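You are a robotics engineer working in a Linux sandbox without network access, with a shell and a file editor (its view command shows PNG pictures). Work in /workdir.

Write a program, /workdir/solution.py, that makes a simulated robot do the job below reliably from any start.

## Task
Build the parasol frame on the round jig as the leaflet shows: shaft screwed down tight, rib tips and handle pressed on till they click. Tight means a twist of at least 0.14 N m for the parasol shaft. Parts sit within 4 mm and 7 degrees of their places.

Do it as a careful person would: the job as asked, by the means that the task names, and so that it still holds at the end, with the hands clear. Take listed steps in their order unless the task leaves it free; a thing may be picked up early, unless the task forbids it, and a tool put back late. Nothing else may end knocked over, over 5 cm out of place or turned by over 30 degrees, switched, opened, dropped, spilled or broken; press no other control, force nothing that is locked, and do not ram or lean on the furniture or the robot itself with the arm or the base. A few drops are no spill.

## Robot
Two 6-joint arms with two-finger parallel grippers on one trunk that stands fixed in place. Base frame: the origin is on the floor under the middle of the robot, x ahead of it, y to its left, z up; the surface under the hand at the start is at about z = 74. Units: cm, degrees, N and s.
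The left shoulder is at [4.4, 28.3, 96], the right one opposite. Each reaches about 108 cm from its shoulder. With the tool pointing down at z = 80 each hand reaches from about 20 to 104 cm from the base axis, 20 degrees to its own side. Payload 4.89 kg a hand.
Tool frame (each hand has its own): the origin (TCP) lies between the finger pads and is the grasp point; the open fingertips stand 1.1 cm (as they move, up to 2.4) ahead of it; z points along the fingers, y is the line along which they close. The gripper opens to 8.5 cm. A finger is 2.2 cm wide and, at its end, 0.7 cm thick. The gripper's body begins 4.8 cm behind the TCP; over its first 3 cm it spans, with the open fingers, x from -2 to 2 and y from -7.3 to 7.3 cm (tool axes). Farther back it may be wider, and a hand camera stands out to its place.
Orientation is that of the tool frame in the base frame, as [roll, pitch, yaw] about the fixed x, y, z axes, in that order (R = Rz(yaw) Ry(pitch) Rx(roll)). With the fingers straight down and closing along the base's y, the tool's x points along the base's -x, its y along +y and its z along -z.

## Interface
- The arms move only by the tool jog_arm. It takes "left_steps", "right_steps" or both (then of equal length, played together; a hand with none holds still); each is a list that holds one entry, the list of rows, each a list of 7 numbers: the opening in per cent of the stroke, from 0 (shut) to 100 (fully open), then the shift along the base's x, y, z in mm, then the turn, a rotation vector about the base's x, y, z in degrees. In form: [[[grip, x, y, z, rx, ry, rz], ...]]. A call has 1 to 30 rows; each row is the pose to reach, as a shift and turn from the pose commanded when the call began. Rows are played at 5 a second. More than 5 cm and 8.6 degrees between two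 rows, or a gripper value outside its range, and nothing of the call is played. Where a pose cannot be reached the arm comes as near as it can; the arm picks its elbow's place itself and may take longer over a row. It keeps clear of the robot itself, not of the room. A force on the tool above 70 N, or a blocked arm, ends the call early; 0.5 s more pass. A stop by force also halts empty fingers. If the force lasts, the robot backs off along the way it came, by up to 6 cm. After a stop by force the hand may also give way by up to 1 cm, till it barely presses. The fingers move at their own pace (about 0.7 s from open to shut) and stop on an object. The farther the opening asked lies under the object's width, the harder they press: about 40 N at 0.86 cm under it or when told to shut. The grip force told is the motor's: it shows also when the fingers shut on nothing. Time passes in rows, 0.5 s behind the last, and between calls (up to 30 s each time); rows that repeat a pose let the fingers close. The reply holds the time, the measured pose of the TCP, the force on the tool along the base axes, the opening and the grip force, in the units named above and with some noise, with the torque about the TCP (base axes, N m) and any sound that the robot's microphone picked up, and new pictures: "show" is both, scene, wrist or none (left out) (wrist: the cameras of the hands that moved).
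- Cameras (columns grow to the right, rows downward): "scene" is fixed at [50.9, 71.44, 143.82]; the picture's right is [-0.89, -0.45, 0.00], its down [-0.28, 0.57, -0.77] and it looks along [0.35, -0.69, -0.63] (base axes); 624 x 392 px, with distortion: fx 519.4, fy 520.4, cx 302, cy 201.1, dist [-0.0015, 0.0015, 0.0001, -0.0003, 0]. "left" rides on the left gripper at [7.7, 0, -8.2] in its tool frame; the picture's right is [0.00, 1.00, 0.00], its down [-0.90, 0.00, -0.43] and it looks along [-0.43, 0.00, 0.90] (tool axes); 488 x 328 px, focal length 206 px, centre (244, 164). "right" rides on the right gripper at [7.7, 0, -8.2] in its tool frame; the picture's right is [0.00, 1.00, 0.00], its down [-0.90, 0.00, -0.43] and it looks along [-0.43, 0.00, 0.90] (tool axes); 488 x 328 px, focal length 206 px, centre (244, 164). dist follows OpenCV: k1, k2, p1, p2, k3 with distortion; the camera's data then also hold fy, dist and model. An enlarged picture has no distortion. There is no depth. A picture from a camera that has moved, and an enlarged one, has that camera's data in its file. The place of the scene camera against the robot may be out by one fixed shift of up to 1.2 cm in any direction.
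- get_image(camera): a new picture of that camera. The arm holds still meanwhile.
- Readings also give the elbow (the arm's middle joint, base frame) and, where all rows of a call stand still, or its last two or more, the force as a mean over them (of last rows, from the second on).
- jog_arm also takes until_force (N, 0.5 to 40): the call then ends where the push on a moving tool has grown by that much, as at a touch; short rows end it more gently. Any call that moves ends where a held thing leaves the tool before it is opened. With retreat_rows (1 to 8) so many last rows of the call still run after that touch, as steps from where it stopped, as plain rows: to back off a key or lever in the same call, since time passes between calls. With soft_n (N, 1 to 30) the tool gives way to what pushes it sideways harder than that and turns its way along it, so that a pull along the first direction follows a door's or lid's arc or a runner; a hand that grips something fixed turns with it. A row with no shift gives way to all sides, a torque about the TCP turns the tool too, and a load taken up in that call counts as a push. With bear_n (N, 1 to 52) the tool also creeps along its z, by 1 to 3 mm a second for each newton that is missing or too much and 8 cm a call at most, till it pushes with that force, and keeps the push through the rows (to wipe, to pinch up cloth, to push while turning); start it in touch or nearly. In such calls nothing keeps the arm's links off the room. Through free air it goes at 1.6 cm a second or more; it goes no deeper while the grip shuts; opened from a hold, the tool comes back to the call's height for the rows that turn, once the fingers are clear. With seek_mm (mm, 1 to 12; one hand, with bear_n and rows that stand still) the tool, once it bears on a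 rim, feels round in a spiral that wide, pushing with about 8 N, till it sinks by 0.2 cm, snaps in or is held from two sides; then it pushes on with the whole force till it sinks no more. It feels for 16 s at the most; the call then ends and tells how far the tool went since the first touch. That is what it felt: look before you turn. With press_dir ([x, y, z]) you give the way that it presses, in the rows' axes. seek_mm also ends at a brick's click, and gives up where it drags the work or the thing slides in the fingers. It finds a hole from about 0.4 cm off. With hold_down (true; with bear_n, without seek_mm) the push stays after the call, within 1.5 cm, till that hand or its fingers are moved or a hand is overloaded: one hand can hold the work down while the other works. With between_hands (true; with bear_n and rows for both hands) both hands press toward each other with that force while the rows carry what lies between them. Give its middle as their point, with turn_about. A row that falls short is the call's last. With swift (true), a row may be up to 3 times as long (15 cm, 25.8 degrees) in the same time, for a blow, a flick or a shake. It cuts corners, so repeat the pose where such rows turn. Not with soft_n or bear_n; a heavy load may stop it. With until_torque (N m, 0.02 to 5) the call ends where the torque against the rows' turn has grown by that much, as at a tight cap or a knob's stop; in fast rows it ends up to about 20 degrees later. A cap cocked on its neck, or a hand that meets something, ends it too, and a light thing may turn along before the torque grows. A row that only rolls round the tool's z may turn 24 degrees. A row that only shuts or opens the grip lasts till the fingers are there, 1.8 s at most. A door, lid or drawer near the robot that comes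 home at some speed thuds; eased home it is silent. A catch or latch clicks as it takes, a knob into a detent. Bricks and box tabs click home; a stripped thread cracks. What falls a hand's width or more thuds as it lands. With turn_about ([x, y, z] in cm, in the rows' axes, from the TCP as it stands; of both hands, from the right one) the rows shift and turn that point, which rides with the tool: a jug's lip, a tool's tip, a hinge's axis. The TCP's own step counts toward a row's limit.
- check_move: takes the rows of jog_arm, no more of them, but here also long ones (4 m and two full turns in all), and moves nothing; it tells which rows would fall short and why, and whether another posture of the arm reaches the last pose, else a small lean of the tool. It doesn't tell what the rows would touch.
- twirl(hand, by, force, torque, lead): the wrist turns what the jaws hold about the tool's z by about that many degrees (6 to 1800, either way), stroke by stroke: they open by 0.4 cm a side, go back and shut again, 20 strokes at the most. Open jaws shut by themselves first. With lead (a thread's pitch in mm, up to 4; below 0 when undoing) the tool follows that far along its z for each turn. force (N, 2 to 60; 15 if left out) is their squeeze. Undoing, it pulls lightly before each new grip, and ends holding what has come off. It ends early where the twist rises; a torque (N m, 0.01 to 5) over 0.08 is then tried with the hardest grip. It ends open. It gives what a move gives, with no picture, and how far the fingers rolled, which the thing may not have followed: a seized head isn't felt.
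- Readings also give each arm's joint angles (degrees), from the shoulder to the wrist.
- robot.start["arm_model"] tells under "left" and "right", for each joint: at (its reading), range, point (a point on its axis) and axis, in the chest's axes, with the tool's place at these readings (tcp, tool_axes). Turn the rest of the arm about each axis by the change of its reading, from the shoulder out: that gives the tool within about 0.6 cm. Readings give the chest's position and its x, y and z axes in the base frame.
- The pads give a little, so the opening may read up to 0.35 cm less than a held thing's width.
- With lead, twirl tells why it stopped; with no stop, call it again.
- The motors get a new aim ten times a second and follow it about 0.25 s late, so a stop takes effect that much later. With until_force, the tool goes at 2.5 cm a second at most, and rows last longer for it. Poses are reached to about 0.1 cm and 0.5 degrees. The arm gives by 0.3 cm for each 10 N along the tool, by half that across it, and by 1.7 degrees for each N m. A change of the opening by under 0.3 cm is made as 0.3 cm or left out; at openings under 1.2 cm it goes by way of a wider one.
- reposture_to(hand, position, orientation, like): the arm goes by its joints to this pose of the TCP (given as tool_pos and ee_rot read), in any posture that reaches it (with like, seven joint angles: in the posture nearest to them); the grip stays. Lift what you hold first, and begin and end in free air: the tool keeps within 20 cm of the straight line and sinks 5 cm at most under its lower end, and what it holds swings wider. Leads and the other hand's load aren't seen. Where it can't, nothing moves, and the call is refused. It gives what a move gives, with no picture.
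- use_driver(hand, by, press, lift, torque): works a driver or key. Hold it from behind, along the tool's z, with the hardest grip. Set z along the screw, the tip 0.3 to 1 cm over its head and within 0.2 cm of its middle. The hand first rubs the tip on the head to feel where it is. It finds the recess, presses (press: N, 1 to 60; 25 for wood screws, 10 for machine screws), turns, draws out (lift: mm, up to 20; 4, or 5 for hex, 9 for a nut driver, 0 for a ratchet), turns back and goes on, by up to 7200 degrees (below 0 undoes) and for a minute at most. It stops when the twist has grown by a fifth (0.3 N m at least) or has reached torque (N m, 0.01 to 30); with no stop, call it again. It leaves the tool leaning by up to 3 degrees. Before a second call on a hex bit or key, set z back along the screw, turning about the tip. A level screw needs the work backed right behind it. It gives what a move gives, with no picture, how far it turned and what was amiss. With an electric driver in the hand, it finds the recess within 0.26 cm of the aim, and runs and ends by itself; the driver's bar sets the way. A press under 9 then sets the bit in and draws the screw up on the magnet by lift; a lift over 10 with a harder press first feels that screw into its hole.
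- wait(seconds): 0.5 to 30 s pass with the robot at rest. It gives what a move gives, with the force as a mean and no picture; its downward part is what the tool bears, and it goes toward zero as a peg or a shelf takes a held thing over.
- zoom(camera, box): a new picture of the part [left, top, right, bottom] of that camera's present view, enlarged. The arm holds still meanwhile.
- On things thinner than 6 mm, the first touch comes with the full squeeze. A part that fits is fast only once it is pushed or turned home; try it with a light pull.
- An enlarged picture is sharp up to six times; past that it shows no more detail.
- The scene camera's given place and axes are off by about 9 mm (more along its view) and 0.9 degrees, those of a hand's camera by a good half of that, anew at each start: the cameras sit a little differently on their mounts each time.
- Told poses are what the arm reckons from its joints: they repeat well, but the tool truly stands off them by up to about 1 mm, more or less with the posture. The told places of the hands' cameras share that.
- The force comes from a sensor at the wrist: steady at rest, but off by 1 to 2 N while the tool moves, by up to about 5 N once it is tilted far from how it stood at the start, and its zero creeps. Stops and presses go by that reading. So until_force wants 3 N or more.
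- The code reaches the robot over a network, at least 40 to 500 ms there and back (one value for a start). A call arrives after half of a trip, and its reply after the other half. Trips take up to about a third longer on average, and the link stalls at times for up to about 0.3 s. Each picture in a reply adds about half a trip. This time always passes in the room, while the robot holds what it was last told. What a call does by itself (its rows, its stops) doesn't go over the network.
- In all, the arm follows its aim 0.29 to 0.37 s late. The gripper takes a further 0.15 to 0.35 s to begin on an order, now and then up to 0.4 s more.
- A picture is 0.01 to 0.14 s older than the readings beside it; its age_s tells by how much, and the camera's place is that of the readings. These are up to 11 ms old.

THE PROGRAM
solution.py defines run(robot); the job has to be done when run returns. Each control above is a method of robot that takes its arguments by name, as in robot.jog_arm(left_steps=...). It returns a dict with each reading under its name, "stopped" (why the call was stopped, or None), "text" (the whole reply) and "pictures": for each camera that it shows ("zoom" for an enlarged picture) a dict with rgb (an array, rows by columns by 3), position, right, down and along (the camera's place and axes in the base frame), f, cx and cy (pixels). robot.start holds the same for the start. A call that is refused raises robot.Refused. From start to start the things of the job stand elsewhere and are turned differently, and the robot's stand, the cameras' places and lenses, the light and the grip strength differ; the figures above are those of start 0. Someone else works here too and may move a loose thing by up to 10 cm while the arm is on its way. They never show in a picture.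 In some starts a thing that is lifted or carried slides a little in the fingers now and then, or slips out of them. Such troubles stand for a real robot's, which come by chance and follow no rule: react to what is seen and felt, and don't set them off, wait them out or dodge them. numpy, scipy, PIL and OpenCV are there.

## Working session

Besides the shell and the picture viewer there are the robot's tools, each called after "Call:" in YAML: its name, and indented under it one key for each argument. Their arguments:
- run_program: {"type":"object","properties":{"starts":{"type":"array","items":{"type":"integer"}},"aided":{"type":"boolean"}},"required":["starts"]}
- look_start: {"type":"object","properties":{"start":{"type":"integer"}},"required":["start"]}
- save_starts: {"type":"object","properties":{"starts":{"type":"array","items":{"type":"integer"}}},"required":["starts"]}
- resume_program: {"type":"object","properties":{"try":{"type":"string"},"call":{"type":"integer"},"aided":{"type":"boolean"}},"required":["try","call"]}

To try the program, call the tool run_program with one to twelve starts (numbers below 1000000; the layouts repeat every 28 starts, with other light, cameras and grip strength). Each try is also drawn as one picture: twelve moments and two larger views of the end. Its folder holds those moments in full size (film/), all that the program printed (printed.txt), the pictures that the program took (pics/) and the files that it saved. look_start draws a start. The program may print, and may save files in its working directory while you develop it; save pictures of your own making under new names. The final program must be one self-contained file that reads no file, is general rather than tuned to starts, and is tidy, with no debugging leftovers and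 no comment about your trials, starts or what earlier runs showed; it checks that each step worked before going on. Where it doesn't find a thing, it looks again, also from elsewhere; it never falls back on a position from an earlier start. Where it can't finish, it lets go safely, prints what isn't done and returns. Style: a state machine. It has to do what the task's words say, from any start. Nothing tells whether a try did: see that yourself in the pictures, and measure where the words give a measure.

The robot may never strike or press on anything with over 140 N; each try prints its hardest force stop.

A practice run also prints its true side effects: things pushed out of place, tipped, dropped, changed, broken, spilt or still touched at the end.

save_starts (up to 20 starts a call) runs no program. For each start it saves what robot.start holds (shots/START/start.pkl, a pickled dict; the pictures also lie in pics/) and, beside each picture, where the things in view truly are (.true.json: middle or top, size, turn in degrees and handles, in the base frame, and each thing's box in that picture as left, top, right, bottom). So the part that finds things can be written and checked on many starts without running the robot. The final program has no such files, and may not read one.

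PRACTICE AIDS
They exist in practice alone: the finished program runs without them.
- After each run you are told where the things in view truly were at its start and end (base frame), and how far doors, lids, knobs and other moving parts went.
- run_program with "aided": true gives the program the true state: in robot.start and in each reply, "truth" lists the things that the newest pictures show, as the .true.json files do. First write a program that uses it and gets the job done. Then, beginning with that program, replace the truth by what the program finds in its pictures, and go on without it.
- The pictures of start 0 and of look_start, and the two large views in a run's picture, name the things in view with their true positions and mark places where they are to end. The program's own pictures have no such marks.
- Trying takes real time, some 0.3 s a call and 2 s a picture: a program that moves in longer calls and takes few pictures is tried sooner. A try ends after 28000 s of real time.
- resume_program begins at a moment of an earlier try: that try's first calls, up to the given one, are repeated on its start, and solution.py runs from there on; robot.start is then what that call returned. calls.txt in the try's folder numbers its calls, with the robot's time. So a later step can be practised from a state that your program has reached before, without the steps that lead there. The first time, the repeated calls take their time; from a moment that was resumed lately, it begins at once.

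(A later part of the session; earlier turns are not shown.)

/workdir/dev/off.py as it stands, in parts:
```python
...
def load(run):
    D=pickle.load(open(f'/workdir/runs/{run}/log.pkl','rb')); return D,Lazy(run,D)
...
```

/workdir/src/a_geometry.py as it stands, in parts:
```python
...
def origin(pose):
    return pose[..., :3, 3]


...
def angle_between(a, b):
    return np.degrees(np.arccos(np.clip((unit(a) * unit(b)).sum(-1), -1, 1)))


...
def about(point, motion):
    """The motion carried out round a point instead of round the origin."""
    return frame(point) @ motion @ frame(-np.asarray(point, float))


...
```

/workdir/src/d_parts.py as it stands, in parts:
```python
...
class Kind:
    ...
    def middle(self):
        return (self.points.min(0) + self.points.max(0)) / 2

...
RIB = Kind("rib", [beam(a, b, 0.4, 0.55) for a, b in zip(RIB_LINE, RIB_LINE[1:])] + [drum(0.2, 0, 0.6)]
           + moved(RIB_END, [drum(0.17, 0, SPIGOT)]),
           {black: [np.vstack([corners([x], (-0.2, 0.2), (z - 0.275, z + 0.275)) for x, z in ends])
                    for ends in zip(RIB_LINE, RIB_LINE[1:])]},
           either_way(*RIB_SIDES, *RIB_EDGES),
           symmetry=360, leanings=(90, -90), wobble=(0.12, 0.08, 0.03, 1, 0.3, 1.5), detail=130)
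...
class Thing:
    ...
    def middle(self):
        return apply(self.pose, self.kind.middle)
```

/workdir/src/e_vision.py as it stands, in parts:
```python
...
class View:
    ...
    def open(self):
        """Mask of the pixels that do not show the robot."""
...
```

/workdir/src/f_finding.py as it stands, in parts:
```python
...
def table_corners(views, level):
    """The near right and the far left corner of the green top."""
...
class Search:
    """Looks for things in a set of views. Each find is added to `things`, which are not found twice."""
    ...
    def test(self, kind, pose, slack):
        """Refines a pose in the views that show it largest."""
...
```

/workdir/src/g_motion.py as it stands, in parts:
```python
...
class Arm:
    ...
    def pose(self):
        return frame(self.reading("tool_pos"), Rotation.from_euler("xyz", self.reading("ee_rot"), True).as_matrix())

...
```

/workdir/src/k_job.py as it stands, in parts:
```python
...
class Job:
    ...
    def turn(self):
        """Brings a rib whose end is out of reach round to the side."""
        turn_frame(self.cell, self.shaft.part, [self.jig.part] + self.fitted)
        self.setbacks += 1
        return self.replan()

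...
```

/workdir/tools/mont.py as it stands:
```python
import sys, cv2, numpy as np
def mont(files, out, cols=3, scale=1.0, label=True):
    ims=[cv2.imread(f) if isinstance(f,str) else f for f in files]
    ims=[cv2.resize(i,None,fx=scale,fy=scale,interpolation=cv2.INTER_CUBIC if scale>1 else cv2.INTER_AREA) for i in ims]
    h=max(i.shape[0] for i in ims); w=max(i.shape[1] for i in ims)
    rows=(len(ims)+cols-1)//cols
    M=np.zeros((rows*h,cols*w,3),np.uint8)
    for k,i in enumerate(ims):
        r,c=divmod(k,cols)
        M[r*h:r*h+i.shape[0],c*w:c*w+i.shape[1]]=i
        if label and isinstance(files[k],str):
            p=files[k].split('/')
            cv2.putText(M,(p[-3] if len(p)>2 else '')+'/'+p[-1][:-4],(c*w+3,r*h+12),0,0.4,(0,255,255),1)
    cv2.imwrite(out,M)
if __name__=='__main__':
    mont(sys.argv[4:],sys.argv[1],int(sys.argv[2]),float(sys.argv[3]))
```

```bash
cd /workdir && cat tools/kin.py; echo ------; cat tmp/rb2.py; echo -----; cat tools/e; cat src/b_robot_model.py
```

```text
"""kinematic dry run of planning + routes"""
exec(open('/workdir/dev/off.py').read())
LAY=pickle.load(open('/workdir/tmp/lay.pkl','rb'))
class Fake:
    class Refused(Exception): pass
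    def __init__(s,n):
        s.start=pickle.load(open(f'/workdir/shots/{n}/start.pkl','rb')); s.r=dict(s.start); s.calls=0
    def jog_arm(s,**a):
        s.calls+=1
        for side,sg in(('left',-1),('right',1)):
            if side+'_steps' in a:
                rows=np.array(a[side+'_steps'][0]); assert len(rows)<=30
                P0=frame(s.r[side+'_tool_pos'],Rotation.from_euler('xyz',s.r[side+'_ee_rot'],True).as_matrix()); prev=P0
                for row in rows:
                    P=about(origin(P0),twist(np.r_[row[1:4]/10,row[4:]]))@P0
                    d,r=difference(P,prev); prev=P
                    if norm(d)>5 or norm(r)>8.6: raise s.Refused(f'step {norm(d)} {norm(r)}')
                    q=inverse(sg,P); s.top=max(getattr(s,'top',0),P[2,3])
                    if not np.isfinite(q[0]): print('   UNREACH',side,six(P)); break
                else:
                    s.r[side+'_tool_pos']=origin(P); s.r[side+'_ee_rot']=Rotation.from_matrix(P[:3,:3]).as_euler('xyz',True); s.r[side+'_joint angles']=np.insert(q,2,0)
                s.r[side+'_gripper_width']=rows[-1,0]*.085; s.r['t']+=len(rows)/5+1
        return dict(s.r,stopped=None)

Arm.picture=lambda s,p=None:type('V',(),dict(pose=s.pose@s.camera))
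Arm.gripping=property(lambda s:bool(s.load))
def match(k,p,*a,**kw): return Guess(k,p,RESTING,support=1)
def measure_hold(*a,**k): pass
def refine(gs,*a,**k):
    for g in gs: g.support=1
def take(arm,part,grasp,target):
    arm.line(target); arm.grip(grasp.station.width); arm.load,arm.station,arm.hold=part,grasp.station,inv(grasp.pose)
def feel_in(arm,seat,target): arm.line(target); arm.cell.clicks=1; return True
def press_home(*a): pass
def survey(*a): return []
def run_down(c,s): arm,t=begin_stroke(c,s,SHAFT.stations[-1],30,200); arm.play(t); let_go(arm)
def tighten(c,s): arm,t=begin_stroke(c,s,Station(shift(z=2.8),2.0),30,60); arm.play(t); let_go(arm); return 1
def _sd(self):
    arm,_,_,end=self.leg; arm.other.park(); arm.travel(frame(end.way_out)@end.pose@inv(arm.hold)); arm.line(end.pose@inv(arm.hold)); let_go(arm); return State.PLAN
Job.set_down=_sd; Job.orient=lambda s:State.MAKE_ROOM
SETBACKS_PER_PART=2
def setup(n,move=(0,0)):
    rb=Fake(n%28); job=Job(rb); c=job.cell
    c.things=[Thing(KINDS[k],shift(*move)@p) for k,p in LAY[n]]; jig=job.jig.part=next(t for t in c.things if t.kind is JIG)
    x,y,z=origin(jig.pose); globals()['table_corners']=lambda v,l:(np.array([x-21,y-60,z]),np.array([x+37.5,y+60,z])); furnish(c,None,z)
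    return job
def dry(job,only=None,name=''):
    c=job.cell; out=[]; t0=time.time(); jig=job.jig.part
    def plan():
        while only and job.empty_seats and job.empty_seats[0].kind.name not in only:
            s=job.empty_seats[0]; p=job.loose[0]; p.pose=s.pose; s.part=p; job.tight=True
        return Job.plan(job)
    def pick():
        arm,g,start,end=job.leg; K=start.owner.kind
        to="%.0f"%heading(apply(end.pose,K.middle)-jig.middle) if isinstance(end.owner,Seat) else 'pass' if end.owner else 'table'
        out.append(f'{K.name[-4:]}:{arm.side[0]}{[i for i,s in enumerate(K.stations) if s is g.station][0]} {lean(start.pose@g.pose):.0f}>{lean(end.pose@g.pose):.0f} e{inverse(arm.sign,end.pose@g.pose)[2]:.0f} {to}')
        return Job.pick(job)
    job.turn=lambda:(Job.turn(job),out.append("TURN"))[0]
    job.plan,job.pick=plan,pick; job.run()
    print(f'== {name} jig {origin(jig.pose)[:2].round()} t={c.readings["t"]:.0f} cpu={time.time()-t0:.0f}',' | '.join(out),flush=True)
def top(c,hl=None,ctr=None,span=50,S=8):
    im=np.full((span*S,span*S,3),235,'u1'); ctr=hl.middle if ctr is None else ctr
    px=lambda P:np.rint(np.stack([ctr[1]-P[:,1],ctr[0]-P[:,0]],1)*S+span*S/2).astype('i4')
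    So=[(vertices(s),t is hl) for t in c.things for s in t.solids]
    for V,h in sorted(So,key=lambda v:v[0][:,2].max()+100*v[1]):
        z=np.clip((V[:,2].max()-74)/12,0,1); cv2.fillConvexPoly(im,cv2.convexHull(px(V)),(0,0,255) if h else (int(220-100*z),int(220-220*z),int(200-200*z)))
    return im
if __name__=='__main__':
    for a in sys.argv[2:]:
        n,*mv=map(int,a.split(',')); dry(setup(n,mv or (0,0)),None if sys.argv[1]=='all' else sys.argv[1].split(','),a)
------
src=open('tools/kin.py').read().split("if __name__")[0]; exec(src)
P=sum((pickle.load(open(f'tmp/rb_{x}.pkl','rb')) for x in 'ab'),[])
job=setup(0); c=job.cell
def put(p):
    c.readings.update(p['read']); c.things=[Thing(KINDS[n],q) for n,q in p['things']]; globals()['table_corners']=lambda v,l:p['table']; furnish(c,None,p['table'][0][2])
    for a,(o,l,h,f) in zip(c.arms,p['arms']): a.opening,a.load,a.hold,a.offer=o,None if l is None else c.things[l],h,f
    return getattr(c,p['side'])
if len(sys.argv)>2: exec(open(sys.argv[2]).read())
_r=Arm.route; M=[]
def route(s,goal,margin=TRAVEL_MARGIN): M.append(margin); return _r(s,goal,margin)
Arm.route=route
R={}
for i,p in enumerate(P):
    arm=put(p)
    if (arm.load is not None)!=(sys.argv[1]=='load') or (not arm.load and i%2): continue
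    t0=time.process_time(); w=arm.route(p['goal']); dt=time.process_time()-t0
    if w is None: r=[1,0,dt,np.nan,np.nan,np.nan,np.nan,np.nan]
    else:
        n=np.vstack([arm.joints,w]); path=np.vstack([np.linspace(a,b,30) for a,b in zip(n,n[1:])]); xyz=origin(forward(arm.sign,path)[0]); ds=norm(np.diff(xyz,axis=0),axis=1); d=(xyz[1:,2]-76)
        r=[0,M[-1]<2,dt,ds.sum(),len(w),(d*ds).sum()/max(ds.sum(),1e-6),d.max(),(d*ds).sum()]
    R.setdefault(arm.load.kind.name if arm.load else '-',[]).append(r)
print('fail lowmargin cpu length legs meandrop maxdrop exposure')
for k,v in R.items(): print(k,len(v),np.nanmean(v,0))
-----
#!/bin/bash
(echo "import sys; sys.path.insert(0,'/workdir/tools'); from ed import sub"; cat) | python3 -
# ---------------------------------------------------------------- model of the arms

UPPER_ARM, FOREARM, WRIST_SIDE, WRIST_AHEAD, HAND_LENGTH = 42.5, 39.2, 13.4, 10.0, 24.2
JOINT_LOW = np.array([-100, -50, 7, -62, 14, -171.0])
JOINT_HIGH = np.array([100, 108, 150, 268, 166, 171.0])
JOINT_LEVER = np.array([1.4, 1.4, 0.8, 0.45, 0.42, 0.2])
STROKE = 8.5
DOWN = frame(axes=np.diag([-1.0, 1, -1]))


def shoulder(sign):
    """Where the first two joints meet; `sign` is +1 for the right arm and -1 for the left."""
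    return np.array([6.0, -42.0 * sign, 96.0])


def forward(sign, joints):
    """Tool poses, and the links as (end, end, radius), for rows of joint angles."""
    q = np.moveaxis(np.radians(joints), -1, 0)[..., None]
    outward = X * np.cos(q[0]) + Y * np.sin(sign * q[0])
    inward = sign * np.cross(Z, outward)

    def leaning(angle):
        return outward * np.sin(angle) + Z * np.cos(angle)

    pitch = q[1] + q[2] - q[3] + np.pi / 2
    ahead = leaning(pitch)
    z = leaning(pitch + np.pi / 2) * np.sin(q[4]) + inward * np.cos(q[4])
    x = -ahead * np.cos(q[5]) - np.cross(z, ahead) * np.sin(sign * q[5])
    elbow = shoulder(sign) + UPPER_ARM * leaning(q[1])
    wrist = elbow + FOREARM * leaning(q[1] + q[2])
    knuckle = wrist + WRIST_SIDE * inward
    pose = frame(knuckle + WRIST_AHEAD * ahead + HAND_LENGTH * z, np.stack([x, np.cross(z, x), z], -1))
    return pose, [(shoulder(sign) + 13.8 * inward, elbow + 13.8 * inward, 7.0), (elbow, elbow + 14 * inward, 7.5),
                  (elbow, wrist, 5.2), (wrist - 2 * inward, knuckle, 5.0),
                  (knuckle - 2.2 * ahead, knuckle + WRIST_AHEAD * ahead, 4.8)]


def inverse(sign, poses):
    """Joint angles with the elbow up for tool poses; NaN where a pose is out of reach."""
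    x, z = poses[..., :3, 0], poses[..., :3, 2]
    flange = origin(poses) - HAND_LENGTH * z - shoulder(sign)
    with np.errstate(invalid="ignore", divide="ignore"):
        pan = np.arctan2(flange[..., 1], flange[..., 0]) - sign * np.arcsin(WRIST_SIDE / norm(flange[..., :2], axis=-1))
        outward = np.stack([np.cos(pan), np.sin(pan), 0 * pan], -1)
        across = np.cross(Z, outward)
        ahead = unit(np.cross(z, across))
        wrist = flange - WRIST_AHEAD * ahead
        far, up = (wrist * outward).sum(-1), wrist[..., 2]
        bend = np.arccos((far ** 2 + up ** 2 - UPPER_ARM ** 2 - FOREARM ** 2) / (2 * UPPER_ARM * FOREARM))
        lift = np.arctan2(far, up) - np.arctan2(FOREARM * np.sin(bend), UPPER_ARM + FOREARM * np.cos(bend))
        pitch = lift + bend + np.pi / 2 - np.arctan2((ahead * outward).sum(-1), ahead[..., 2])
        swing = np.arccos(sign * (z * across).sum(-1))
        roll = sign * np.arctan2(-(x * np.cross(z, ahead)).sum(-1), -(x * ahead).sum(-1))
        joints = np.degrees(np.stack([sign * pan, lift, bend, pitch, swing, roll], -1))
        allowed = ((joints > JOINT_LOW) & (joints < JOINT_HIGH)).all(-1, keepdims=True)
    return np.where(allowed, joints, np.nan)


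def strain(joints):
    """Cost of a posture, rising toward the ends of the joints' ranges; infinite out of reach."""
    room = np.minimum(joints - JOINT_LOW, JOINT_HIGH - joints)
    cost = (np.maximum(1 - room / [20, 20, 32, 25, 35, 15], 0) ** 2) @ [3, 3, 6, 3, 3, 3]
    return np.nan_to_num(cost, nan=np.inf)


def fingertip(width):
    """How far the fingertips stand ahead of the TCP at an opening."""
    return np.sqrt(5.75 ** 2 - (width / 2 - 0.55) ** 2) - 3.35


def hand_solids(width):
    """The hand in the tool frame; the first two solids are the pads."""
    tip, face = fingertip(width), width / 2
    finger = [block((-1.1, 1.1), (face, face + 0.7), (tip - 3.75, tip)),
              block((-0.75, 0.75), (face + 0.4, face + 1.3), (tip - 3.75, tip - 0.6)),
              block((-1.95, 1.95), (face + 0.3, face + 3.1), (tip - 6.2, tip - 3.75)),
              block((-1.6, 1.6), (3.0, 6.3 + face / 4.25), (-9.0, -4.8))]
    body = [block((-2, 2), (-4.2, 4.2), (-10, -4.8)), drum(4.0, -31.0, -8.5), block((-5.5, -3), (-1.7, 1.7), (-12, -8)),
            beam((3.5, -12.0), (9.6, -9.0), 3.0, 2.4)]
    return [half for solid in finger for half in (solid, *moved(turn(Z, 180), [solid]))] + body


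@lru_cache(maxsize=None)
def hand_balls(width):
    """Balls that fill the hand, with a margin round all but the fingers' ends."""
    solids = hand_solids(width)
    return np.vstack([balls(solids[:4]), balls(solids[4:]) + [0, 0, 0, 0.45]])
```

```bash
cd /workdir && cat tmp/v1.py; echo ----; cat tmp/f2.py; cat src/e_vision.py src/c_colours.py
```

```text
exec(open('dev/off.py').read())
for run in sys.argv[1:]:
    D,V=load(run); L=D['log']
    ends=[i for i in range(len(L)) if L[i]['tag']=='survey' and (i+1==len(L) or L[i+1]['tag']!='survey')]
    for e in ends[1:5]:
        b=e
        while L[b-1]['tag']=='survey' and e-b<25: b-=1
        views=V[b:e+1]; things=V[e].things; jig=things[0]; table=table_corners(views,jig.pose[2,3]); out=[]
        for t in things:
            if t.kind is RIB and norm(origin(t.pose)[:2]-jig.middle[:2])<2.5:
                g=Search(views,table,[x for x in things if x is not t]).test(RIB,t.pose,BERTHED); out.append('%.2f/%.1f'%(g.support,g.seen))
        print(run,e,out)
----
exec(open('/workdir/dev/off.py').read())
for run in sys.argv[2:]:
    D,V=load(run); L=D['log']
    ends=[i for i in range(len(L)-1) if L[i]['tag']=='survey' and L[i+1]['tag']!='survey']; e=ends[-1]
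    views=V[e-17:e+1]; things=V[e+1].things; jig=things[0]; table=table_corners(views,jig.pose[2,3]); Search.berths=lambda s,k:[]
    for n in sys.argv[1].split(','):
        c=[t for t in things if t.kind.name==n]
        for t in c[:1]+c[3:4]:
            t0=time.time(); S=Search(views,table,[x for x in things if x is not t]); g=S.find(t.kind,[],t.middle+[3,-4,0]); M=frame(t.kind.middle)
            print(run,n,g and (g.stray,np.r_[difference(t.kind.spun_like(g.pose,t.pose)@M,t.pose@M)].round(1)),'%.0fs'%(time.time()-t0),flush=True)
# ---------------------------------------------------------------- matching models to pictures


@dataclass
class Lens:
    """Corrections for one hand camera: of its pose, its focal length and its colours."""
    mount: np.ndarray = field(default_factory=frame)
    scale: float = 1.0
    gain: np.ndarray = field(default_factory=lambda: np.ones(3))

    def balance(self, rgb):
        """Sets the gain by a picture whose greenest part is the table."""
        colours = cv2.blur(rgb.astype(np.float32), (9, 9)).reshape(-1, 3)
        greenness = colours[:, 1] / (colours[:, 0] + colours[:, 2] + 30)
        self.gain = TABLE_COLOUR / np.median(colours[greenness > np.percentile(greenness, 80)], axis=0)


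class View:
    """A picture, its camera, and the solids of the robot as it stood."""

    def __init__(self, picture, lens, robot):
        self.picture, self.lens, self.robot, self.raw = picture, lens, robot, picture["rgb"]
        axes = np.column_stack([picture[name] for name in ("right", "down", "along")])
        self.told = frame(picture["position"], Rotation.from_matrix(axes).as_matrix())
        self.told_focal, self.centre = picture["f"], np.array([picture["cx"], picture["cy"]]) - 0.5
        self.maps = {}

    @property
    def pose(self):
        return self.told @ self.lens.mount

    @property
    def focal(self):
        return self.told_focal * self.lens.scale

    @cached_property
    def rgb(self):
        return cv2.GaussianBlur((self.raw * self.lens.gain).astype(np.float32), (0, 0), 0.6)

    @cached_property
    def open(self):
        """Mask of the pixels that do not show the robot."""
        mask = np.ones(self.raw.shape[:2], np.uint8)
        for solid in self.robot:
            points = vertices(solid)
            ahead = apply(inv(self.pose), points)[:, 2] > 1.5
            if ahead.mean() > 0.5:
                cv2.fillConvexPoly(mask, cv2.convexHull(self.pixels(points[ahead]).astype(np.int32)), 0)
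        return mask

    def without(self, solids):
        """The same view with more solids masked out."""
        return View(self.picture, self.lens, self.robot + solids)

    def pixels(self, points):
        local = apply(inv(self.pose), points)
        return self.centre + self.focal * local[..., :2] / np.maximum(local[..., 2:], 0.5)

    def grain(self, points):
        """The size of a pixel at these points."""
        return norm(points - origin(self.pose), axis=-1) / self.focal

    def within(self, pixels):
        return ((pixels > 4) & (pixels < np.array(self.raw.shape[1::-1]) - 5)).all(-1)

    def shows(self, material, points):
        """Likeness to a material where points fall in the picture; NaN where they are out of view."""
        if material not in self.maps:
            values = np.where(self.open, likeness(material, self.rgb), np.nan)
            self.maps[material] = np.pad(values, 1, constant_values=np.nan)
        values = self.maps[material]
        pixels = np.clip(self.pixels(points) + 1.5, 0, np.array(values.shape[::-1]) - 1).astype(int)
        return values[pixels[..., 1], pixels[..., 0]]


def outline(pieces, pose, view, count):
    """Points on the outline of convex pieces, and the unit directions in which the outline faces there."""
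    pieces = [apply(pose, piece) for piece in pieces]
    hulls = []
    for piece in pieces:
        pixels = view.pixels(piece)
        order = cv2.convexHull(pixels.astype(np.float32), returnPoints=False)[:, 0]
        sides = np.roll(pixels[order], -1, 0) - pixels[order]
        hulls.append((piece[order], np.roll(piece[order], -1, 0), pixels[order], sides[:, ::-1] * [1, -1]))
    starts, ends, _, outward = map(np.concatenate, zip(*hulls))
    along = np.r_[0, np.cumsum(norm(outward, axis=1) + 1e-6)]
    samples = count * min(len(pieces), 3)
    places = np.interp((np.arange(samples) + 0.5) / samples * along[-1], along, np.arange(len(along)))
    side = places.astype(int)
    points = starts[side] + (places - side)[:, None] * (ends - starts)[side]
    outward = unit(outward[side])
    beyond = view.pixels(points) + 1.5 * outward
    free = np.all([(beyond @ normals.T > (normals * pixels).sum(1)).any(1) for _, _, pixels, normals in hulls], 0)
    facing = unit(np.cross(points - origin(view.pose), (ends - starts)[side]))
    facing *= np.sign(((facing @ view.pose[:3, :2]) * outward).sum(1))[:, None]
    return points[free], facing[free]


def find_edges(view, material, points, facing, reach):
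    """How far outward of each outline point the material ends, in cm; NaN where no such edge is within reach."""
    pixels = view.pixels(points)
    way = 100 * (view.pixels(points + 0.01 * facing) - pixels)
    step = max(0.5 / np.median(norm(way, axis=1)), reach / 30)
    count = int(np.ceil(reach / step))
    offsets = step * np.arange(-count - 9, count + 10)
    grid = (pixels[:, None] + offsets[:, None] * way[:, None]).astype(np.float32)
    colours = cv2.remap(view.rgb, grid[..., 0], grid[..., 1], cv2.INTER_LINEAR, borderMode=cv2.BORDER_REPLICATE)
    at, rows = np.arange(9, len(offsets) - 9), np.arange(len(points))
    contrast = norm(colours[:, at + 2] - colours[:, at - 2], axis=2)
    if material is mirror:
        ending = ramp(contrast, 3, 13)
    else:
        alike = likeness(material, colours)
        faint = ramp(contrast, 70, 30) if material is black else ramp(contrast, 150, 80)
        beyond = np.minimum(alike[:, at + 4], alike[:, at + 9]) * faint
        ending = np.maximum(alike[:, at - 3], alike[:, at - 6]) * (1 - beyond)
    best = (ending * (contrast + 10) * (1 - 0.5 * np.abs(offsets[at]) / (count * step))).argmax(1)
    window = colours[rows[:, None], at[best, None] + np.arange(-6, 7)]
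    inner, outer = window[:, :2].mean(1, keepdims=True), window[:, -2:].mean(1, keepdims=True)
    share = ((window - outer) * (inner - outer)).sum(2) / (((inner - outer) ** 2).sum(2) + 1e-6)
    found = offsets[at[best]] + step * (np.clip(share, -0.2, 1.2).sum(1) - 6.5)
    return np.where(ending[rows, best] > 0.4, found, np.nan)


@dataclass(eq=False)
class Guess:
    """A pose to be refined. `slack` is how far it may shift along and turn about the axes of `pivot`."""
    kind: Kind
    pose: np.ndarray
    slack: tuple
    pivot: np.ndarray = None
    around: list = field(default_factory=list)
    support: float = 0.0
    seen: float = 0.0

    def __post_init__(self):
        if self.pivot is None:
            self.pivot = frame(apply(self.pose, self.kind.middle))
        if self.kind.symmetry == ROUND:
            self.slack = self.slack * np.r_[1, 1, 1, 1 - (self.pose[:3, 2] @ self.pivot[:3, :3]) ** 2]

    @property
    def rating(self):
        return self.support * min(self.seen, 1)

    def edges(self, view, drift, reach):
        """Visible outline points, their directions and distances to edges, and the visible share of the outline."""
        found, total = [(np.zeros((0, 3)), np.zeros((0, 3)), np.zeros(0))], 1e-6
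        eye = origin(view.pose)
        for material, pieces in self.kind.shapes.items():
            points, facing = outline(pieces, frame(drift) @ self.pose, view, self.kind.detail)
            total += len(points)
            toward = unit(eye - points)
            visible = view.within(view.pixels(points))
            if visible.any():
                visible &= ~hidden(self.around, eye, points + 0.3 * toward)
                visible &= ~hidden(view.robot, eye - 4 * toward, points - (15 if material is black else 0) * toward, 0.05)
            if visible.any():
                points, facing = points[visible], facing[visible]
                found.append((points, facing, find_edges(view, material, points, facing, reach)))
        points, facing, offsets = map(np.concatenate, zip(*found))
        return points, facing, offsets, len(points) / total


def leverage(pivot, points, facing):
    """How far outline points move outward for each cm and degree of motion in the pivot's axes."""
    return np.hstack([facing @ pivot[:3, :3], np.radians(np.cross(points - origin(pivot), facing) @ pivot[:3, :3])])


def refine(guesses, views, reach, drift=0.05, lens=None):
    """Moves the guesses till their outlines meet the edges in the views, and rates how well they do.

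    Each camera may stand off its told place by about `drift`. If a lens is given, it is corrected as well.
    """
    slack = np.r_[np.ravel([guess.slack for guess in guesses]), [drift] * 3 * len(views), [0.6] * 6, 0.01] + 1e-5
    state, first_view = np.zeros(len(slack)), 6 * len(guesses)
    for span in np.geomspace(reach, min(reach, 0.15), 4 if reach > 0.3 else 2):
        blocks = []
        for (i, guess), (j, view) in itertools.product(enumerate(guesses), enumerate(views)):
            place = slice(first_view + 3 * j, first_view + 3 * j + 3)
            points, facing, offsets, seen = guess.edges(view, state[place], span)
            points, facing, found = points[offsets == offsets], facing[offsets == offsets], offsets[offsets == offsets]
            rows = np.zeros((len(found), len(slack)))
            rows[:, 6 * i:6 * i + 6], rows[:, place] = leverage(guess.pivot, points, facing), facing
            if lens:
                rows[:, -7:-1] = -leverage(view.pose, points, facing)
                rows[:, -1] = -(facing @ view.pose[:3, 2]) * apply(inv(view.pose), points)[:, 2]
            blocks.append((rows, found, view.grain(points), np.full(len(found), seen / max(len(offsets), 1)),
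                           np.full(len(found), i), [(i, seen)]))
        rows, offsets, blur, shares, owners, seen = map(np.concatenate, zip(*blocks))
        step, noise = np.zeros(len(slack)), 0.025 + 0.4 * blur
        for spread in span / np.array([2, 3, 5, 8, 12]):
            weights = 30 * shares / noise ** 2 / (1 + ((offsets - rows @ step) / np.maximum(spread, noise)) ** 2) ** 1.5
            step = np.linalg.solve(rows.T * weights @ rows + np.diag(slack ** -2.0),
                                   rows.T @ (weights * offsets) - state / slack ** 2)
        state += step
        met = shares * ramp(np.abs(offsets - rows @ step) / noise, 4, 0.5)
        for i, guess in enumerate(guesses):
            motion = guess.pivot @ twist(step[6 * i:6 * i + 6]) @ inv(guess.pivot)
            guess.pose, guess.pivot = motion @ guess.pose, motion @ guess.pivot
            guess.seen = seen[seen[:, 0] == i, 1].sum()
            guess.support = met[owners == i].sum() / max(guess.seen, 0.12)
        if lens:
            lens.mount, lens.scale = lens.mount @ twist(step[-7:-1]), lens.scale * (1 + step[-1])
# ---------------------------------------------------------------- colours
# Each function tells, from 0 to 1, how well balanced (r, g, b) values fit a material.

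TABLE_COLOUR = np.array([98.0, 115.0, 89.0])


def ramp(value, zero, one):
    return np.clip((value - zero) / (one - zero), 0, 1)


def red(r, g, b):
    return ramp(r / np.maximum(g, b), 1.2, 1.6) * ramp((r - g) / np.maximum(r - b, 1), 0.62, 0.8)


def blue(r, g, b):
    return ramp(b / r, 1.2, 1.6) * ramp(b / g, 1.0, 1.2)


def green(r, g, b):
    return ramp(g / r, 1.03, 1.11) * ramp(b / g, 0.91, 0.84)


def wood(r, g, b):
    return ramp(r / g, 1.03, 1.17) * ramp(b / g, 0.92, 0.82) * ramp(b / g, 0.35, 0.5) * (1 - red(r, g, b))


def brass(r, g, b):
    return ramp(b / g, 0.55, 0.42) * ramp(r / g, 1.7, 1.45) * ramp(g, 20, 35)


def steel(r, g, b):
    return ramp(b / g, 0.82, 0.9) * ramp(np.abs(r / g - 1), 0.2, 0.12) * ramp(g, 35, 55)


def mirror(r, g, b):
    """Polished steel, seen from above. From the side it shows what is round it, and only contrast tells its edges."""
    return steel(r, g, b)


def paper(r, g, b):
    return ramp(r / g, 0.92, 0.98) * ramp(b / g, 0.8, 0.88) * ramp(g, 35, 55)


def black(r, g, b):
    return ramp(g, 105, 75) * ramp((b + 20) / (np.maximum(r, g) + 20), 0.82, 0.9) * ramp(b / r, 1.55, 1.3)


def likeness(material, colours):
    return material(*np.moveaxis(colours + 3, -1, 0))
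```

```bash
cd /workdir && cat > tmp/v2.py <<'E'
exec(open('dev/off.py').read())
def surveys(run):
    D,V=load(run); L=D['log']
    starts=[int(l.split()[2]) for l in open(f'runs/{run}/trace.txt') if l.startswith('SURVEY')]+[1e9]
    for a,b in zip(starts,starts[1:]):
        idx=[i for i,l in enumerate(L) if l['tag']=='survey' and a<l['call']<=b]
        yield idx,V
if __name__=='__main__':
  for run in sys.argv[1:]:
    for idx,V in list(surveys(run))[1:][-2:]:
        things=V[idx[-1]].things; jig=things[0]
        ribs=[t for t in things if t.kind is RIB and norm(origin(t.pose)[:2]-jig.middle[:2])<2.5]
        if not ribs: continue
        views=[V[i] for i in idx]; table=table_corners(views,jig.pose[2,3]); print(run,idx[-1])
        for t in ribs:
            S=Search(views,table,[x for x in things if x is not t]); o=''
            for P in (t.pose, t.pose@about([9.5,0,2],turn(Y,-4.5)), t.pose@turn(Y,6)):
                g=S.test(RIB,P,(.3,.3,.5,2,5,3)); d=inv(P)@g.pose
                o+=' | %.2f/%.1f z %.2f xy %.2f a %.1f'%(g.support,g.seen,d[2,3],norm(d[:2,3]),angle_between(d[:3,2],Z))
            print('  ',o)
E
OMP_NUM_THREADS=1 python3 tmp/v2.py 022_start88 022_start2 022_start33 022_start66 022_start92 022_start64
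```

```text
022_start88 265
    | 0.60/3.4 z 0.21 xy 0.29 a 2.4 | 0.60/3.4 z 0.96 xy 0.35 a 6.3 | 0.59/3.4 z 0.18 xy 0.31 a 4.8
    | 0.67/4.3 z 0.05 xy 0.40 a 1.9 | 0.67/4.3 z 0.79 xy 0.47 a 6.0 | 0.65/4.3 z 0.07 xy 0.38 a 5.7
    | 0.93/3.9 z -0.14 xy 0.19 a 2.3 | 0.93/3.9 z 0.52 xy 0.25 a 4.7 | 0.93/3.9 z -0.10 xy 0.22 a 5.8
    | 0.85/3.1 z 0.15 xy 0.39 a 0.3 | 0.85/3.1 z 0.88 xy 0.47 a 4.7 | 0.85/3.1 z 0.17 xy 0.39 a 5.6
    | 0.81/2.7 z 0.09 xy 0.27 a 0.4 | 0.81/2.7 z 0.81 xy 0.37 a 4.7 | 0.81/2.7 z 0.07 xy 0.24 a 6.0
022_start88 291
    | 0.84/2.1 z 0.14 xy 0.30 a 0.6 | 0.83/2.1 z 0.89 xy 0.38 a 5.3 | 0.84/2.1 z 0.14 xy 0.27 a 5.9
    | 0.75/3.2 z 0.01 xy 0.38 a 1.9 | 0.76/3.5 z 0.82 xy 0.48 a 4.8 | 0.76/3.5 z 0.04 xy 0.41 a 6.5
    | 0.78/3.7 z 0.13 xy 0.34 a 0.3 | 0.77/3.7 z 0.81 xy 0.39 a 4.3 | 0.77/3.7 z 0.15 xy 0.36 a 5.4
    | 0.82/2.3 z 0.12 xy 0.33 a 0.3 | 0.82/2.2 z 0.87 xy 0.42 a 4.9 | 0.81/2.2 z 0.10 xy 0.30 a 6.1
    | 0.70/3.9 z 0.04 xy 0.27 a 1.0 | 0.71/3.9 z 0.79 xy 0.36 a 4.4 | 0.71/3.9 z 0.04 xy 0.25 a 6.5
022_start2 165
    | 0.84/3.2 z 0.11 xy 0.24 a 1.4 | 0.79/3.5 z 0.87 xy 0.30 a 4.6 | 0.79/3.5 z 0.11 xy 0.25 a 6.9
    | 0.78/4.8 z 0.18 xy 0.31 a 1.1 | 0.83/4.4 z 0.88 xy 0.39 a 4.8 | 0.81/4.4 z 0.21 xy 0.23 a 5.2
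    | 0.91/2.5 z 0.12 xy 0.20 a 0.7 | 0.91/2.5 z 0.86 xy 0.27 a 5.1 | 0.91/2.5 z 0.11 xy 0.18 a 5.6
    | 0.83/4.8 z 0.06 xy 0.25 a 1.2 | 0.83/4.7 z 0.82 xy 0.33 a 4.6 | 0.82/4.8 z 0.04 xy 0.25 a 6.4
    | 0.89/4.2 z 0.14 xy 0.28 a 1.4 | 0.89/4.2 z 0.89 xy 0.35 a 5.7 | 0.89/4.2 z 0.12 xy 0.29 a 5.3
    | 0.84/2.9 z 0.08 xy 0.29 a 2.5 | 0.84/2.9 z 0.67 xy 0.36 a 4.5 | 0.82/2.9 z 0.29 xy 0.29 a 4.7
022_start2 215
    | 0.70/3.3 z -0.01 xy 0.09 a 1.6 | 0.70/3.4 z 0.66 xy 0.21 a 4.7 | 0.70/3.3 z 0.02 xy 0.07 a 5.8
    | 0.76/3.7 z 0.08 xy 0.21 a 1.5 | 0.75/3.7 z 0.83 xy 0.35 a 5.5 | 0.75/3.7 z 0.11 xy 0.21 a 6.0
    | 0.88/3.3 z 0.07 xy 0.20 a 1.3 | 0.88/3.3 z 0.81 xy 0.25 a 5.1 | 0.87/3.3 z 0.07 xy 0.24 a 6.4
    | 0.92/4.7 z -0.03 xy 0.07 a 0.6 | 0.92/4.7 z 0.69 xy 0.17 a 4.4 | 0.92/4.7 z -0.03 xy 0.08 a 5.7
    | 0.92/2.8 z -0.07 xy 0.11 a 1.2 | 0.92/2.8 z 0.68 xy 0.29 a 5.0 | 0.92/2.8 z -0.09 xy 0.12 a 6.1
    | 0.85/2.1 z 0.09 xy 0.11 a 1.3 | 0.85/2.1 z 0.83 xy 0.23 a 5.5 | 0.84/2.1 z 0.10 xy 0.09 a 5.7
022_start33 181
    | 0.72/3.9 z 0.06 xy 0.14 a 1.2 | 0.72/4.0 z 0.83 xy 0.28 a 5.9 | 0.73/3.9 z 0.04 xy 0.12 a 6.1
    | 0.71/4.0 z -0.07 xy 0.09 a 0.6 | 0.71/4.0 z 0.66 xy 0.18 a 4.5 | 0.71/4.0 z -0.04 xy 0.09 a 5.8
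    | 0.90/3.1 z 0.02 xy 0.08 a 1.3 | 0.90/3.1 z 0.77 xy 0.26 a 4.7 | 0.90/3.1 z 0.03 xy 0.06 a 6.5
    | 0.65/4.8 z -0.00 xy 0.24 a 0.3 | 0.65/4.8 z 0.74 xy 0.31 a 4.9 | 0.73/4.0 z 0.02 xy 0.23 a 5.9
    | 0.79/5.1 z 0.04 xy 0.24 a 1.0 | 0.87/4.7 z 0.78 xy 0.31 a 4.8 | 0.87/4.7 z 0.04 xy 0.23 a 5.7
    | 0.82/3.7 z 0.00 xy 0.19 a 2.3 | 0.82/3.7 z 0.75 xy 0.25 a 5.8 | 0.80/3.7 z -0.01 xy 0.18 a 5.9
022_start33 226
    | 0.82/3.7 z 0.03 xy 0.16 a 0.7 | 0.82/3.7 z 0.79 xy 0.28 a 5.4 | 0.81/3.7 z 0.01 xy 0.14 a 5.5
    | 0.76/3.7 z 0.16 xy 0.06 a 1.6 | 0.74/3.8 z 0.74 xy 0.12 a 4.1 | 0.75/3.7 z 0.27 xy 0.06 a 4.3
    | 0.75/3.4 z 0.02 xy 0.05 a 1.8 | 0.74/3.4 z 0.77 xy 0.18 a 4.4 | 0.75/3.4 z 0.04 xy 0.10 a 7.0
    | 0.97/2.9 z 0.08 xy 0.05 a 1.7 | 0.97/2.9 z 0.82 xy 0.14 a 4.6 | 0.97/2.9 z 0.06 xy 0.06 a 6.4
    | 0.91/4.1 z -0.11 xy 0.04 a 0.4 | 0.91/4.1 z 0.40 xy 0.10 a 3.3 | 0.91/4.1 z 0.05 xy 0.11 a 4.8
    | 0.93/4.2 z 0.06 xy 0.15 a 0.9 | 0.93/4.2 z 0.82 xy 0.26 a 4.7 | 0.93/4.2 z 0.04 xy 0.15 a 6.1
022_start66 160
    | 0.78/4.5 z 0.07 xy 0.20 a 1.9 | 0.77/4.5 z 0.83 xy 0.29 a 4.9 | 0.79/4.5 z 0.06 xy 0.06 a 7.4
    | 0.73/4.0 z 0.17 xy 0.15 a 2.0 | 0.73/4.0 z 0.91 xy 0.26 a 5.8 | 0.73/4.0 z 0.14 xy 0.14 a 5.4
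    | 0.73/4.4 z 0.10 xy 0.22 a 1.9 | 0.73/4.4 z 0.79 xy 0.30 a 5.0 | 0.73/4.4 z 0.10 xy 0.20 a 5.5
    | 0.72/3.6 z 0.09 xy 0.08 a 0.6 | 0.72/3.6 z 0.83 xy 0.25 a 4.9 | 0.73/3.6 z 0.08 xy 0.10 a 6.1
    | 0.85/4.7 z 0.09 xy 0.13 a 0.2 | 0.85/4.7 z 0.83 xy 0.16 a 4.7 | 0.85/4.7 z 0.09 xy 0.13 a 6.0
    | 0.53/3.6 z 0.14 xy 0.22 a 1.7 | 0.52/3.6 z 0.40 xy 0.27 a 2.8 | 0.65/2.7 z 0.41 xy 0.22 a 4.0
022_start66 204
    | 0.41/3.3 z -0.08 xy 0.18 a 3.3 | 0.42/3.3 z 0.49 xy 0.28 a 4.8 | 0.39/3.5 z 0.64 xy 0.24 a 3.6
    | 0.79/1.8 z 0.14 xy 0.16 a 0.9 | 0.78/1.8 z 0.86 xy 0.28 a 4.6 | 0.75/1.9 z 0.10 xy 0.16 a 6.5
    | 0.60/4.1 z 0.06 xy 0.09 a 0.8 | 0.60/4.1 z 0.74 xy 0.10 a 4.9 | 0.60/4.0 z 0.08 xy 0.28 a 5.1
    | 0.88/3.5 z 0.12 xy 0.23 a 1.5 | 0.89/3.5 z 0.85 xy 0.33 a 5.2 | 0.89/3.9 z 0.11 xy 0.25 a 5.3
    | 0.80/2.8 z -0.02 xy 0.11 a 1.3 | 0.80/2.8 z 0.71 xy 0.25 a 4.5 | 0.80/2.8 z -0.01 xy 0.09 a 6.7
    | 0.66/3.0 z 0.02 xy 0.09 a 0.3 | 0.65/3.0 z 0.64 xy 0.21 a 4.4 | 0.65/3.0 z 0.05 xy 0.10 a 5.8
022_start92 178
    | 0.92/3.0 z -0.15 xy 0.06 a 1.2 | 0.91/3.0 z 0.53 xy 0.18 a 3.8 | 0.92/3.1 z -0.11 xy 0.09 a 5.9
    | 0.76/4.8 z -0.03 xy 0.13 a 3.1 | 0.76/4.8 z 0.66 xy 0.16 a 6.0 | 0.76/4.8 z -0.11 xy 0.22 a 5.5
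    | 0.78/2.6 z 0.06 xy 0.07 a 0.6 | 0.77/2.6 z 0.79 xy 0.16 a 4.9 | 0.62/2.6 z 0.24 xy 0.10 a 3.7
    | 0.93/4.8 z -0.01 xy 0.14 a 1.1 | 0.93/4.8 z 0.74 xy 0.24 a 4.6 | 0.92/4.8 z -0.03 xy 0.13 a 6.1
    | 0.94/4.8 z 0.12 xy 0.19 a 0.7 | 0.94/4.8 z 0.85 xy 0.26 a 4.9 | 0.94/4.8 z 0.11 xy 0.21 a 5.1
    | 0.69/3.4 z -0.00 xy 0.09 a 1.2 | 0.69/3.4 z 0.71 xy 0.18 a 4.3 | 0.64/4.3 z 0.01 xy 0.09 a 6.0
022_start92 210
    | 0.74/1.7 z -0.14 xy 0.19 a 3.8 | 0.68/1.9 z 0.22 xy 0.36 a 1.8 | 0.69/1.8 z 0.08 xy 0.12 a 6.7
    | 0.77/2.8 z 0.05 xy 0.10 a 1.9 | 0.77/2.8 z 0.79 xy 0.22 a 6.1 | 0.77/2.7 z 0.04 xy 0.08 a 5.7
    | 0.58/4.2 z 0.11 xy 0.10 a 0.4 | 0.57/4.2 z 0.83 xy 0.19 a 4.4 | 0.57/4.2 z 0.11 xy 0.13 a 5.8
    | 0.92/4.0 z -0.20 xy 0.17 a 2.7 | 0.92/3.9 z 0.39 xy 0.31 a 4.5 | 0.84/4.6 z 0.07 xy 0.16 a 5.3
    | 0.82/3.2 z 0.01 xy 0.02 a 1.4 | 0.81/3.2 z 0.74 xy 0.10 a 4.4 | 0.82/3.3 z -0.00 xy 0.21 a 6.5
    | 0.74/2.4 z 0.07 xy 0.08 a 0.1 | 0.74/2.4 z 0.74 xy 0.17 a 4.7 | 0.66/1.5 z 0.27 xy 0.07 a 3.4
022_start64 147
    | 0.77/4.6 z 0.00 xy 0.09 a 0.6 | 0.77/4.6 z 0.73 xy 0.07 a 4.3 | 0.77/4.6 z 0.00 xy 0.12 a 6.6
    | 0.74/3.7 z 0.13 xy 0.09 a 1.1 | 0.73/3.7 z 0.85 xy 0.22 a 4.6 | 0.73/3.7 z 0.14 xy 0.09 a 5.5
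    | 0.82/4.3 z 0.16 xy 0.04 a 0.2 | 0.82/4.2 z 0.90 xy 0.15 a 4.6 | 0.82/4.3 z 0.16 xy 0.05 a 5.7
    | 0.92/4.1 z 0.05 xy 0.16 a 0.5 | 0.92/4.1 z 0.76 xy 0.25 a 4.3 | 0.91/4.1 z 0.06 xy 0.16 a 5.6
    | 0.77/3.9 z 0.05 xy 0.07 a 0.9 | 0.78/3.9 z 0.79 xy 0.20 a 4.4 | 0.78/3.9 z 0.05 xy 0.05 a 6.3
022_start64 198
    | 0.91/1.6 z 0.05 xy 0.28 a 1.2 | 0.91/1.6 z 0.79 xy 0.35 a 5.7 | 0.89/1.8 z 0.08 xy 0.28 a 5.5
    | 0.67/2.8 z -0.01 xy 0.37 a 0.4 | 0.67/2.8 z 0.71 xy 0.44 a 4.7 | 0.66/2.8 z -0.01 xy 0.37 a 5.4
    | 0.94/4.4 z 0.03 xy 0.31 a 0.7 | 0.94/4.3 z 0.79 xy 0.39 a 4.6 | 0.94/4.4 z 0.02 xy 0.31 a 6.3
    | 0.84/4.2 z 0.09 xy 0.26 a 0.5 | 0.84/4.4 z 0.73 xy 0.31 a 4.5 | 0.81/4.3 z 0.08 xy 0.21 a 5.6
    | 0.91/3.0 z 0.07 xy 0.24 a 0.8 | 0.91/3.0 z 0.80 xy 0.27 a 4.6 | 0.91/3.0 z 0.11 xy 0.28 a 5.7
    | 0.67/2.5 z 0.11 xy 0.31 a 1.5 | 0.68/2.5 z 0.87 xy 0.38 a 5.7 | 0.68/2.5 z 0.11 xy 0.30 a 5.6
```

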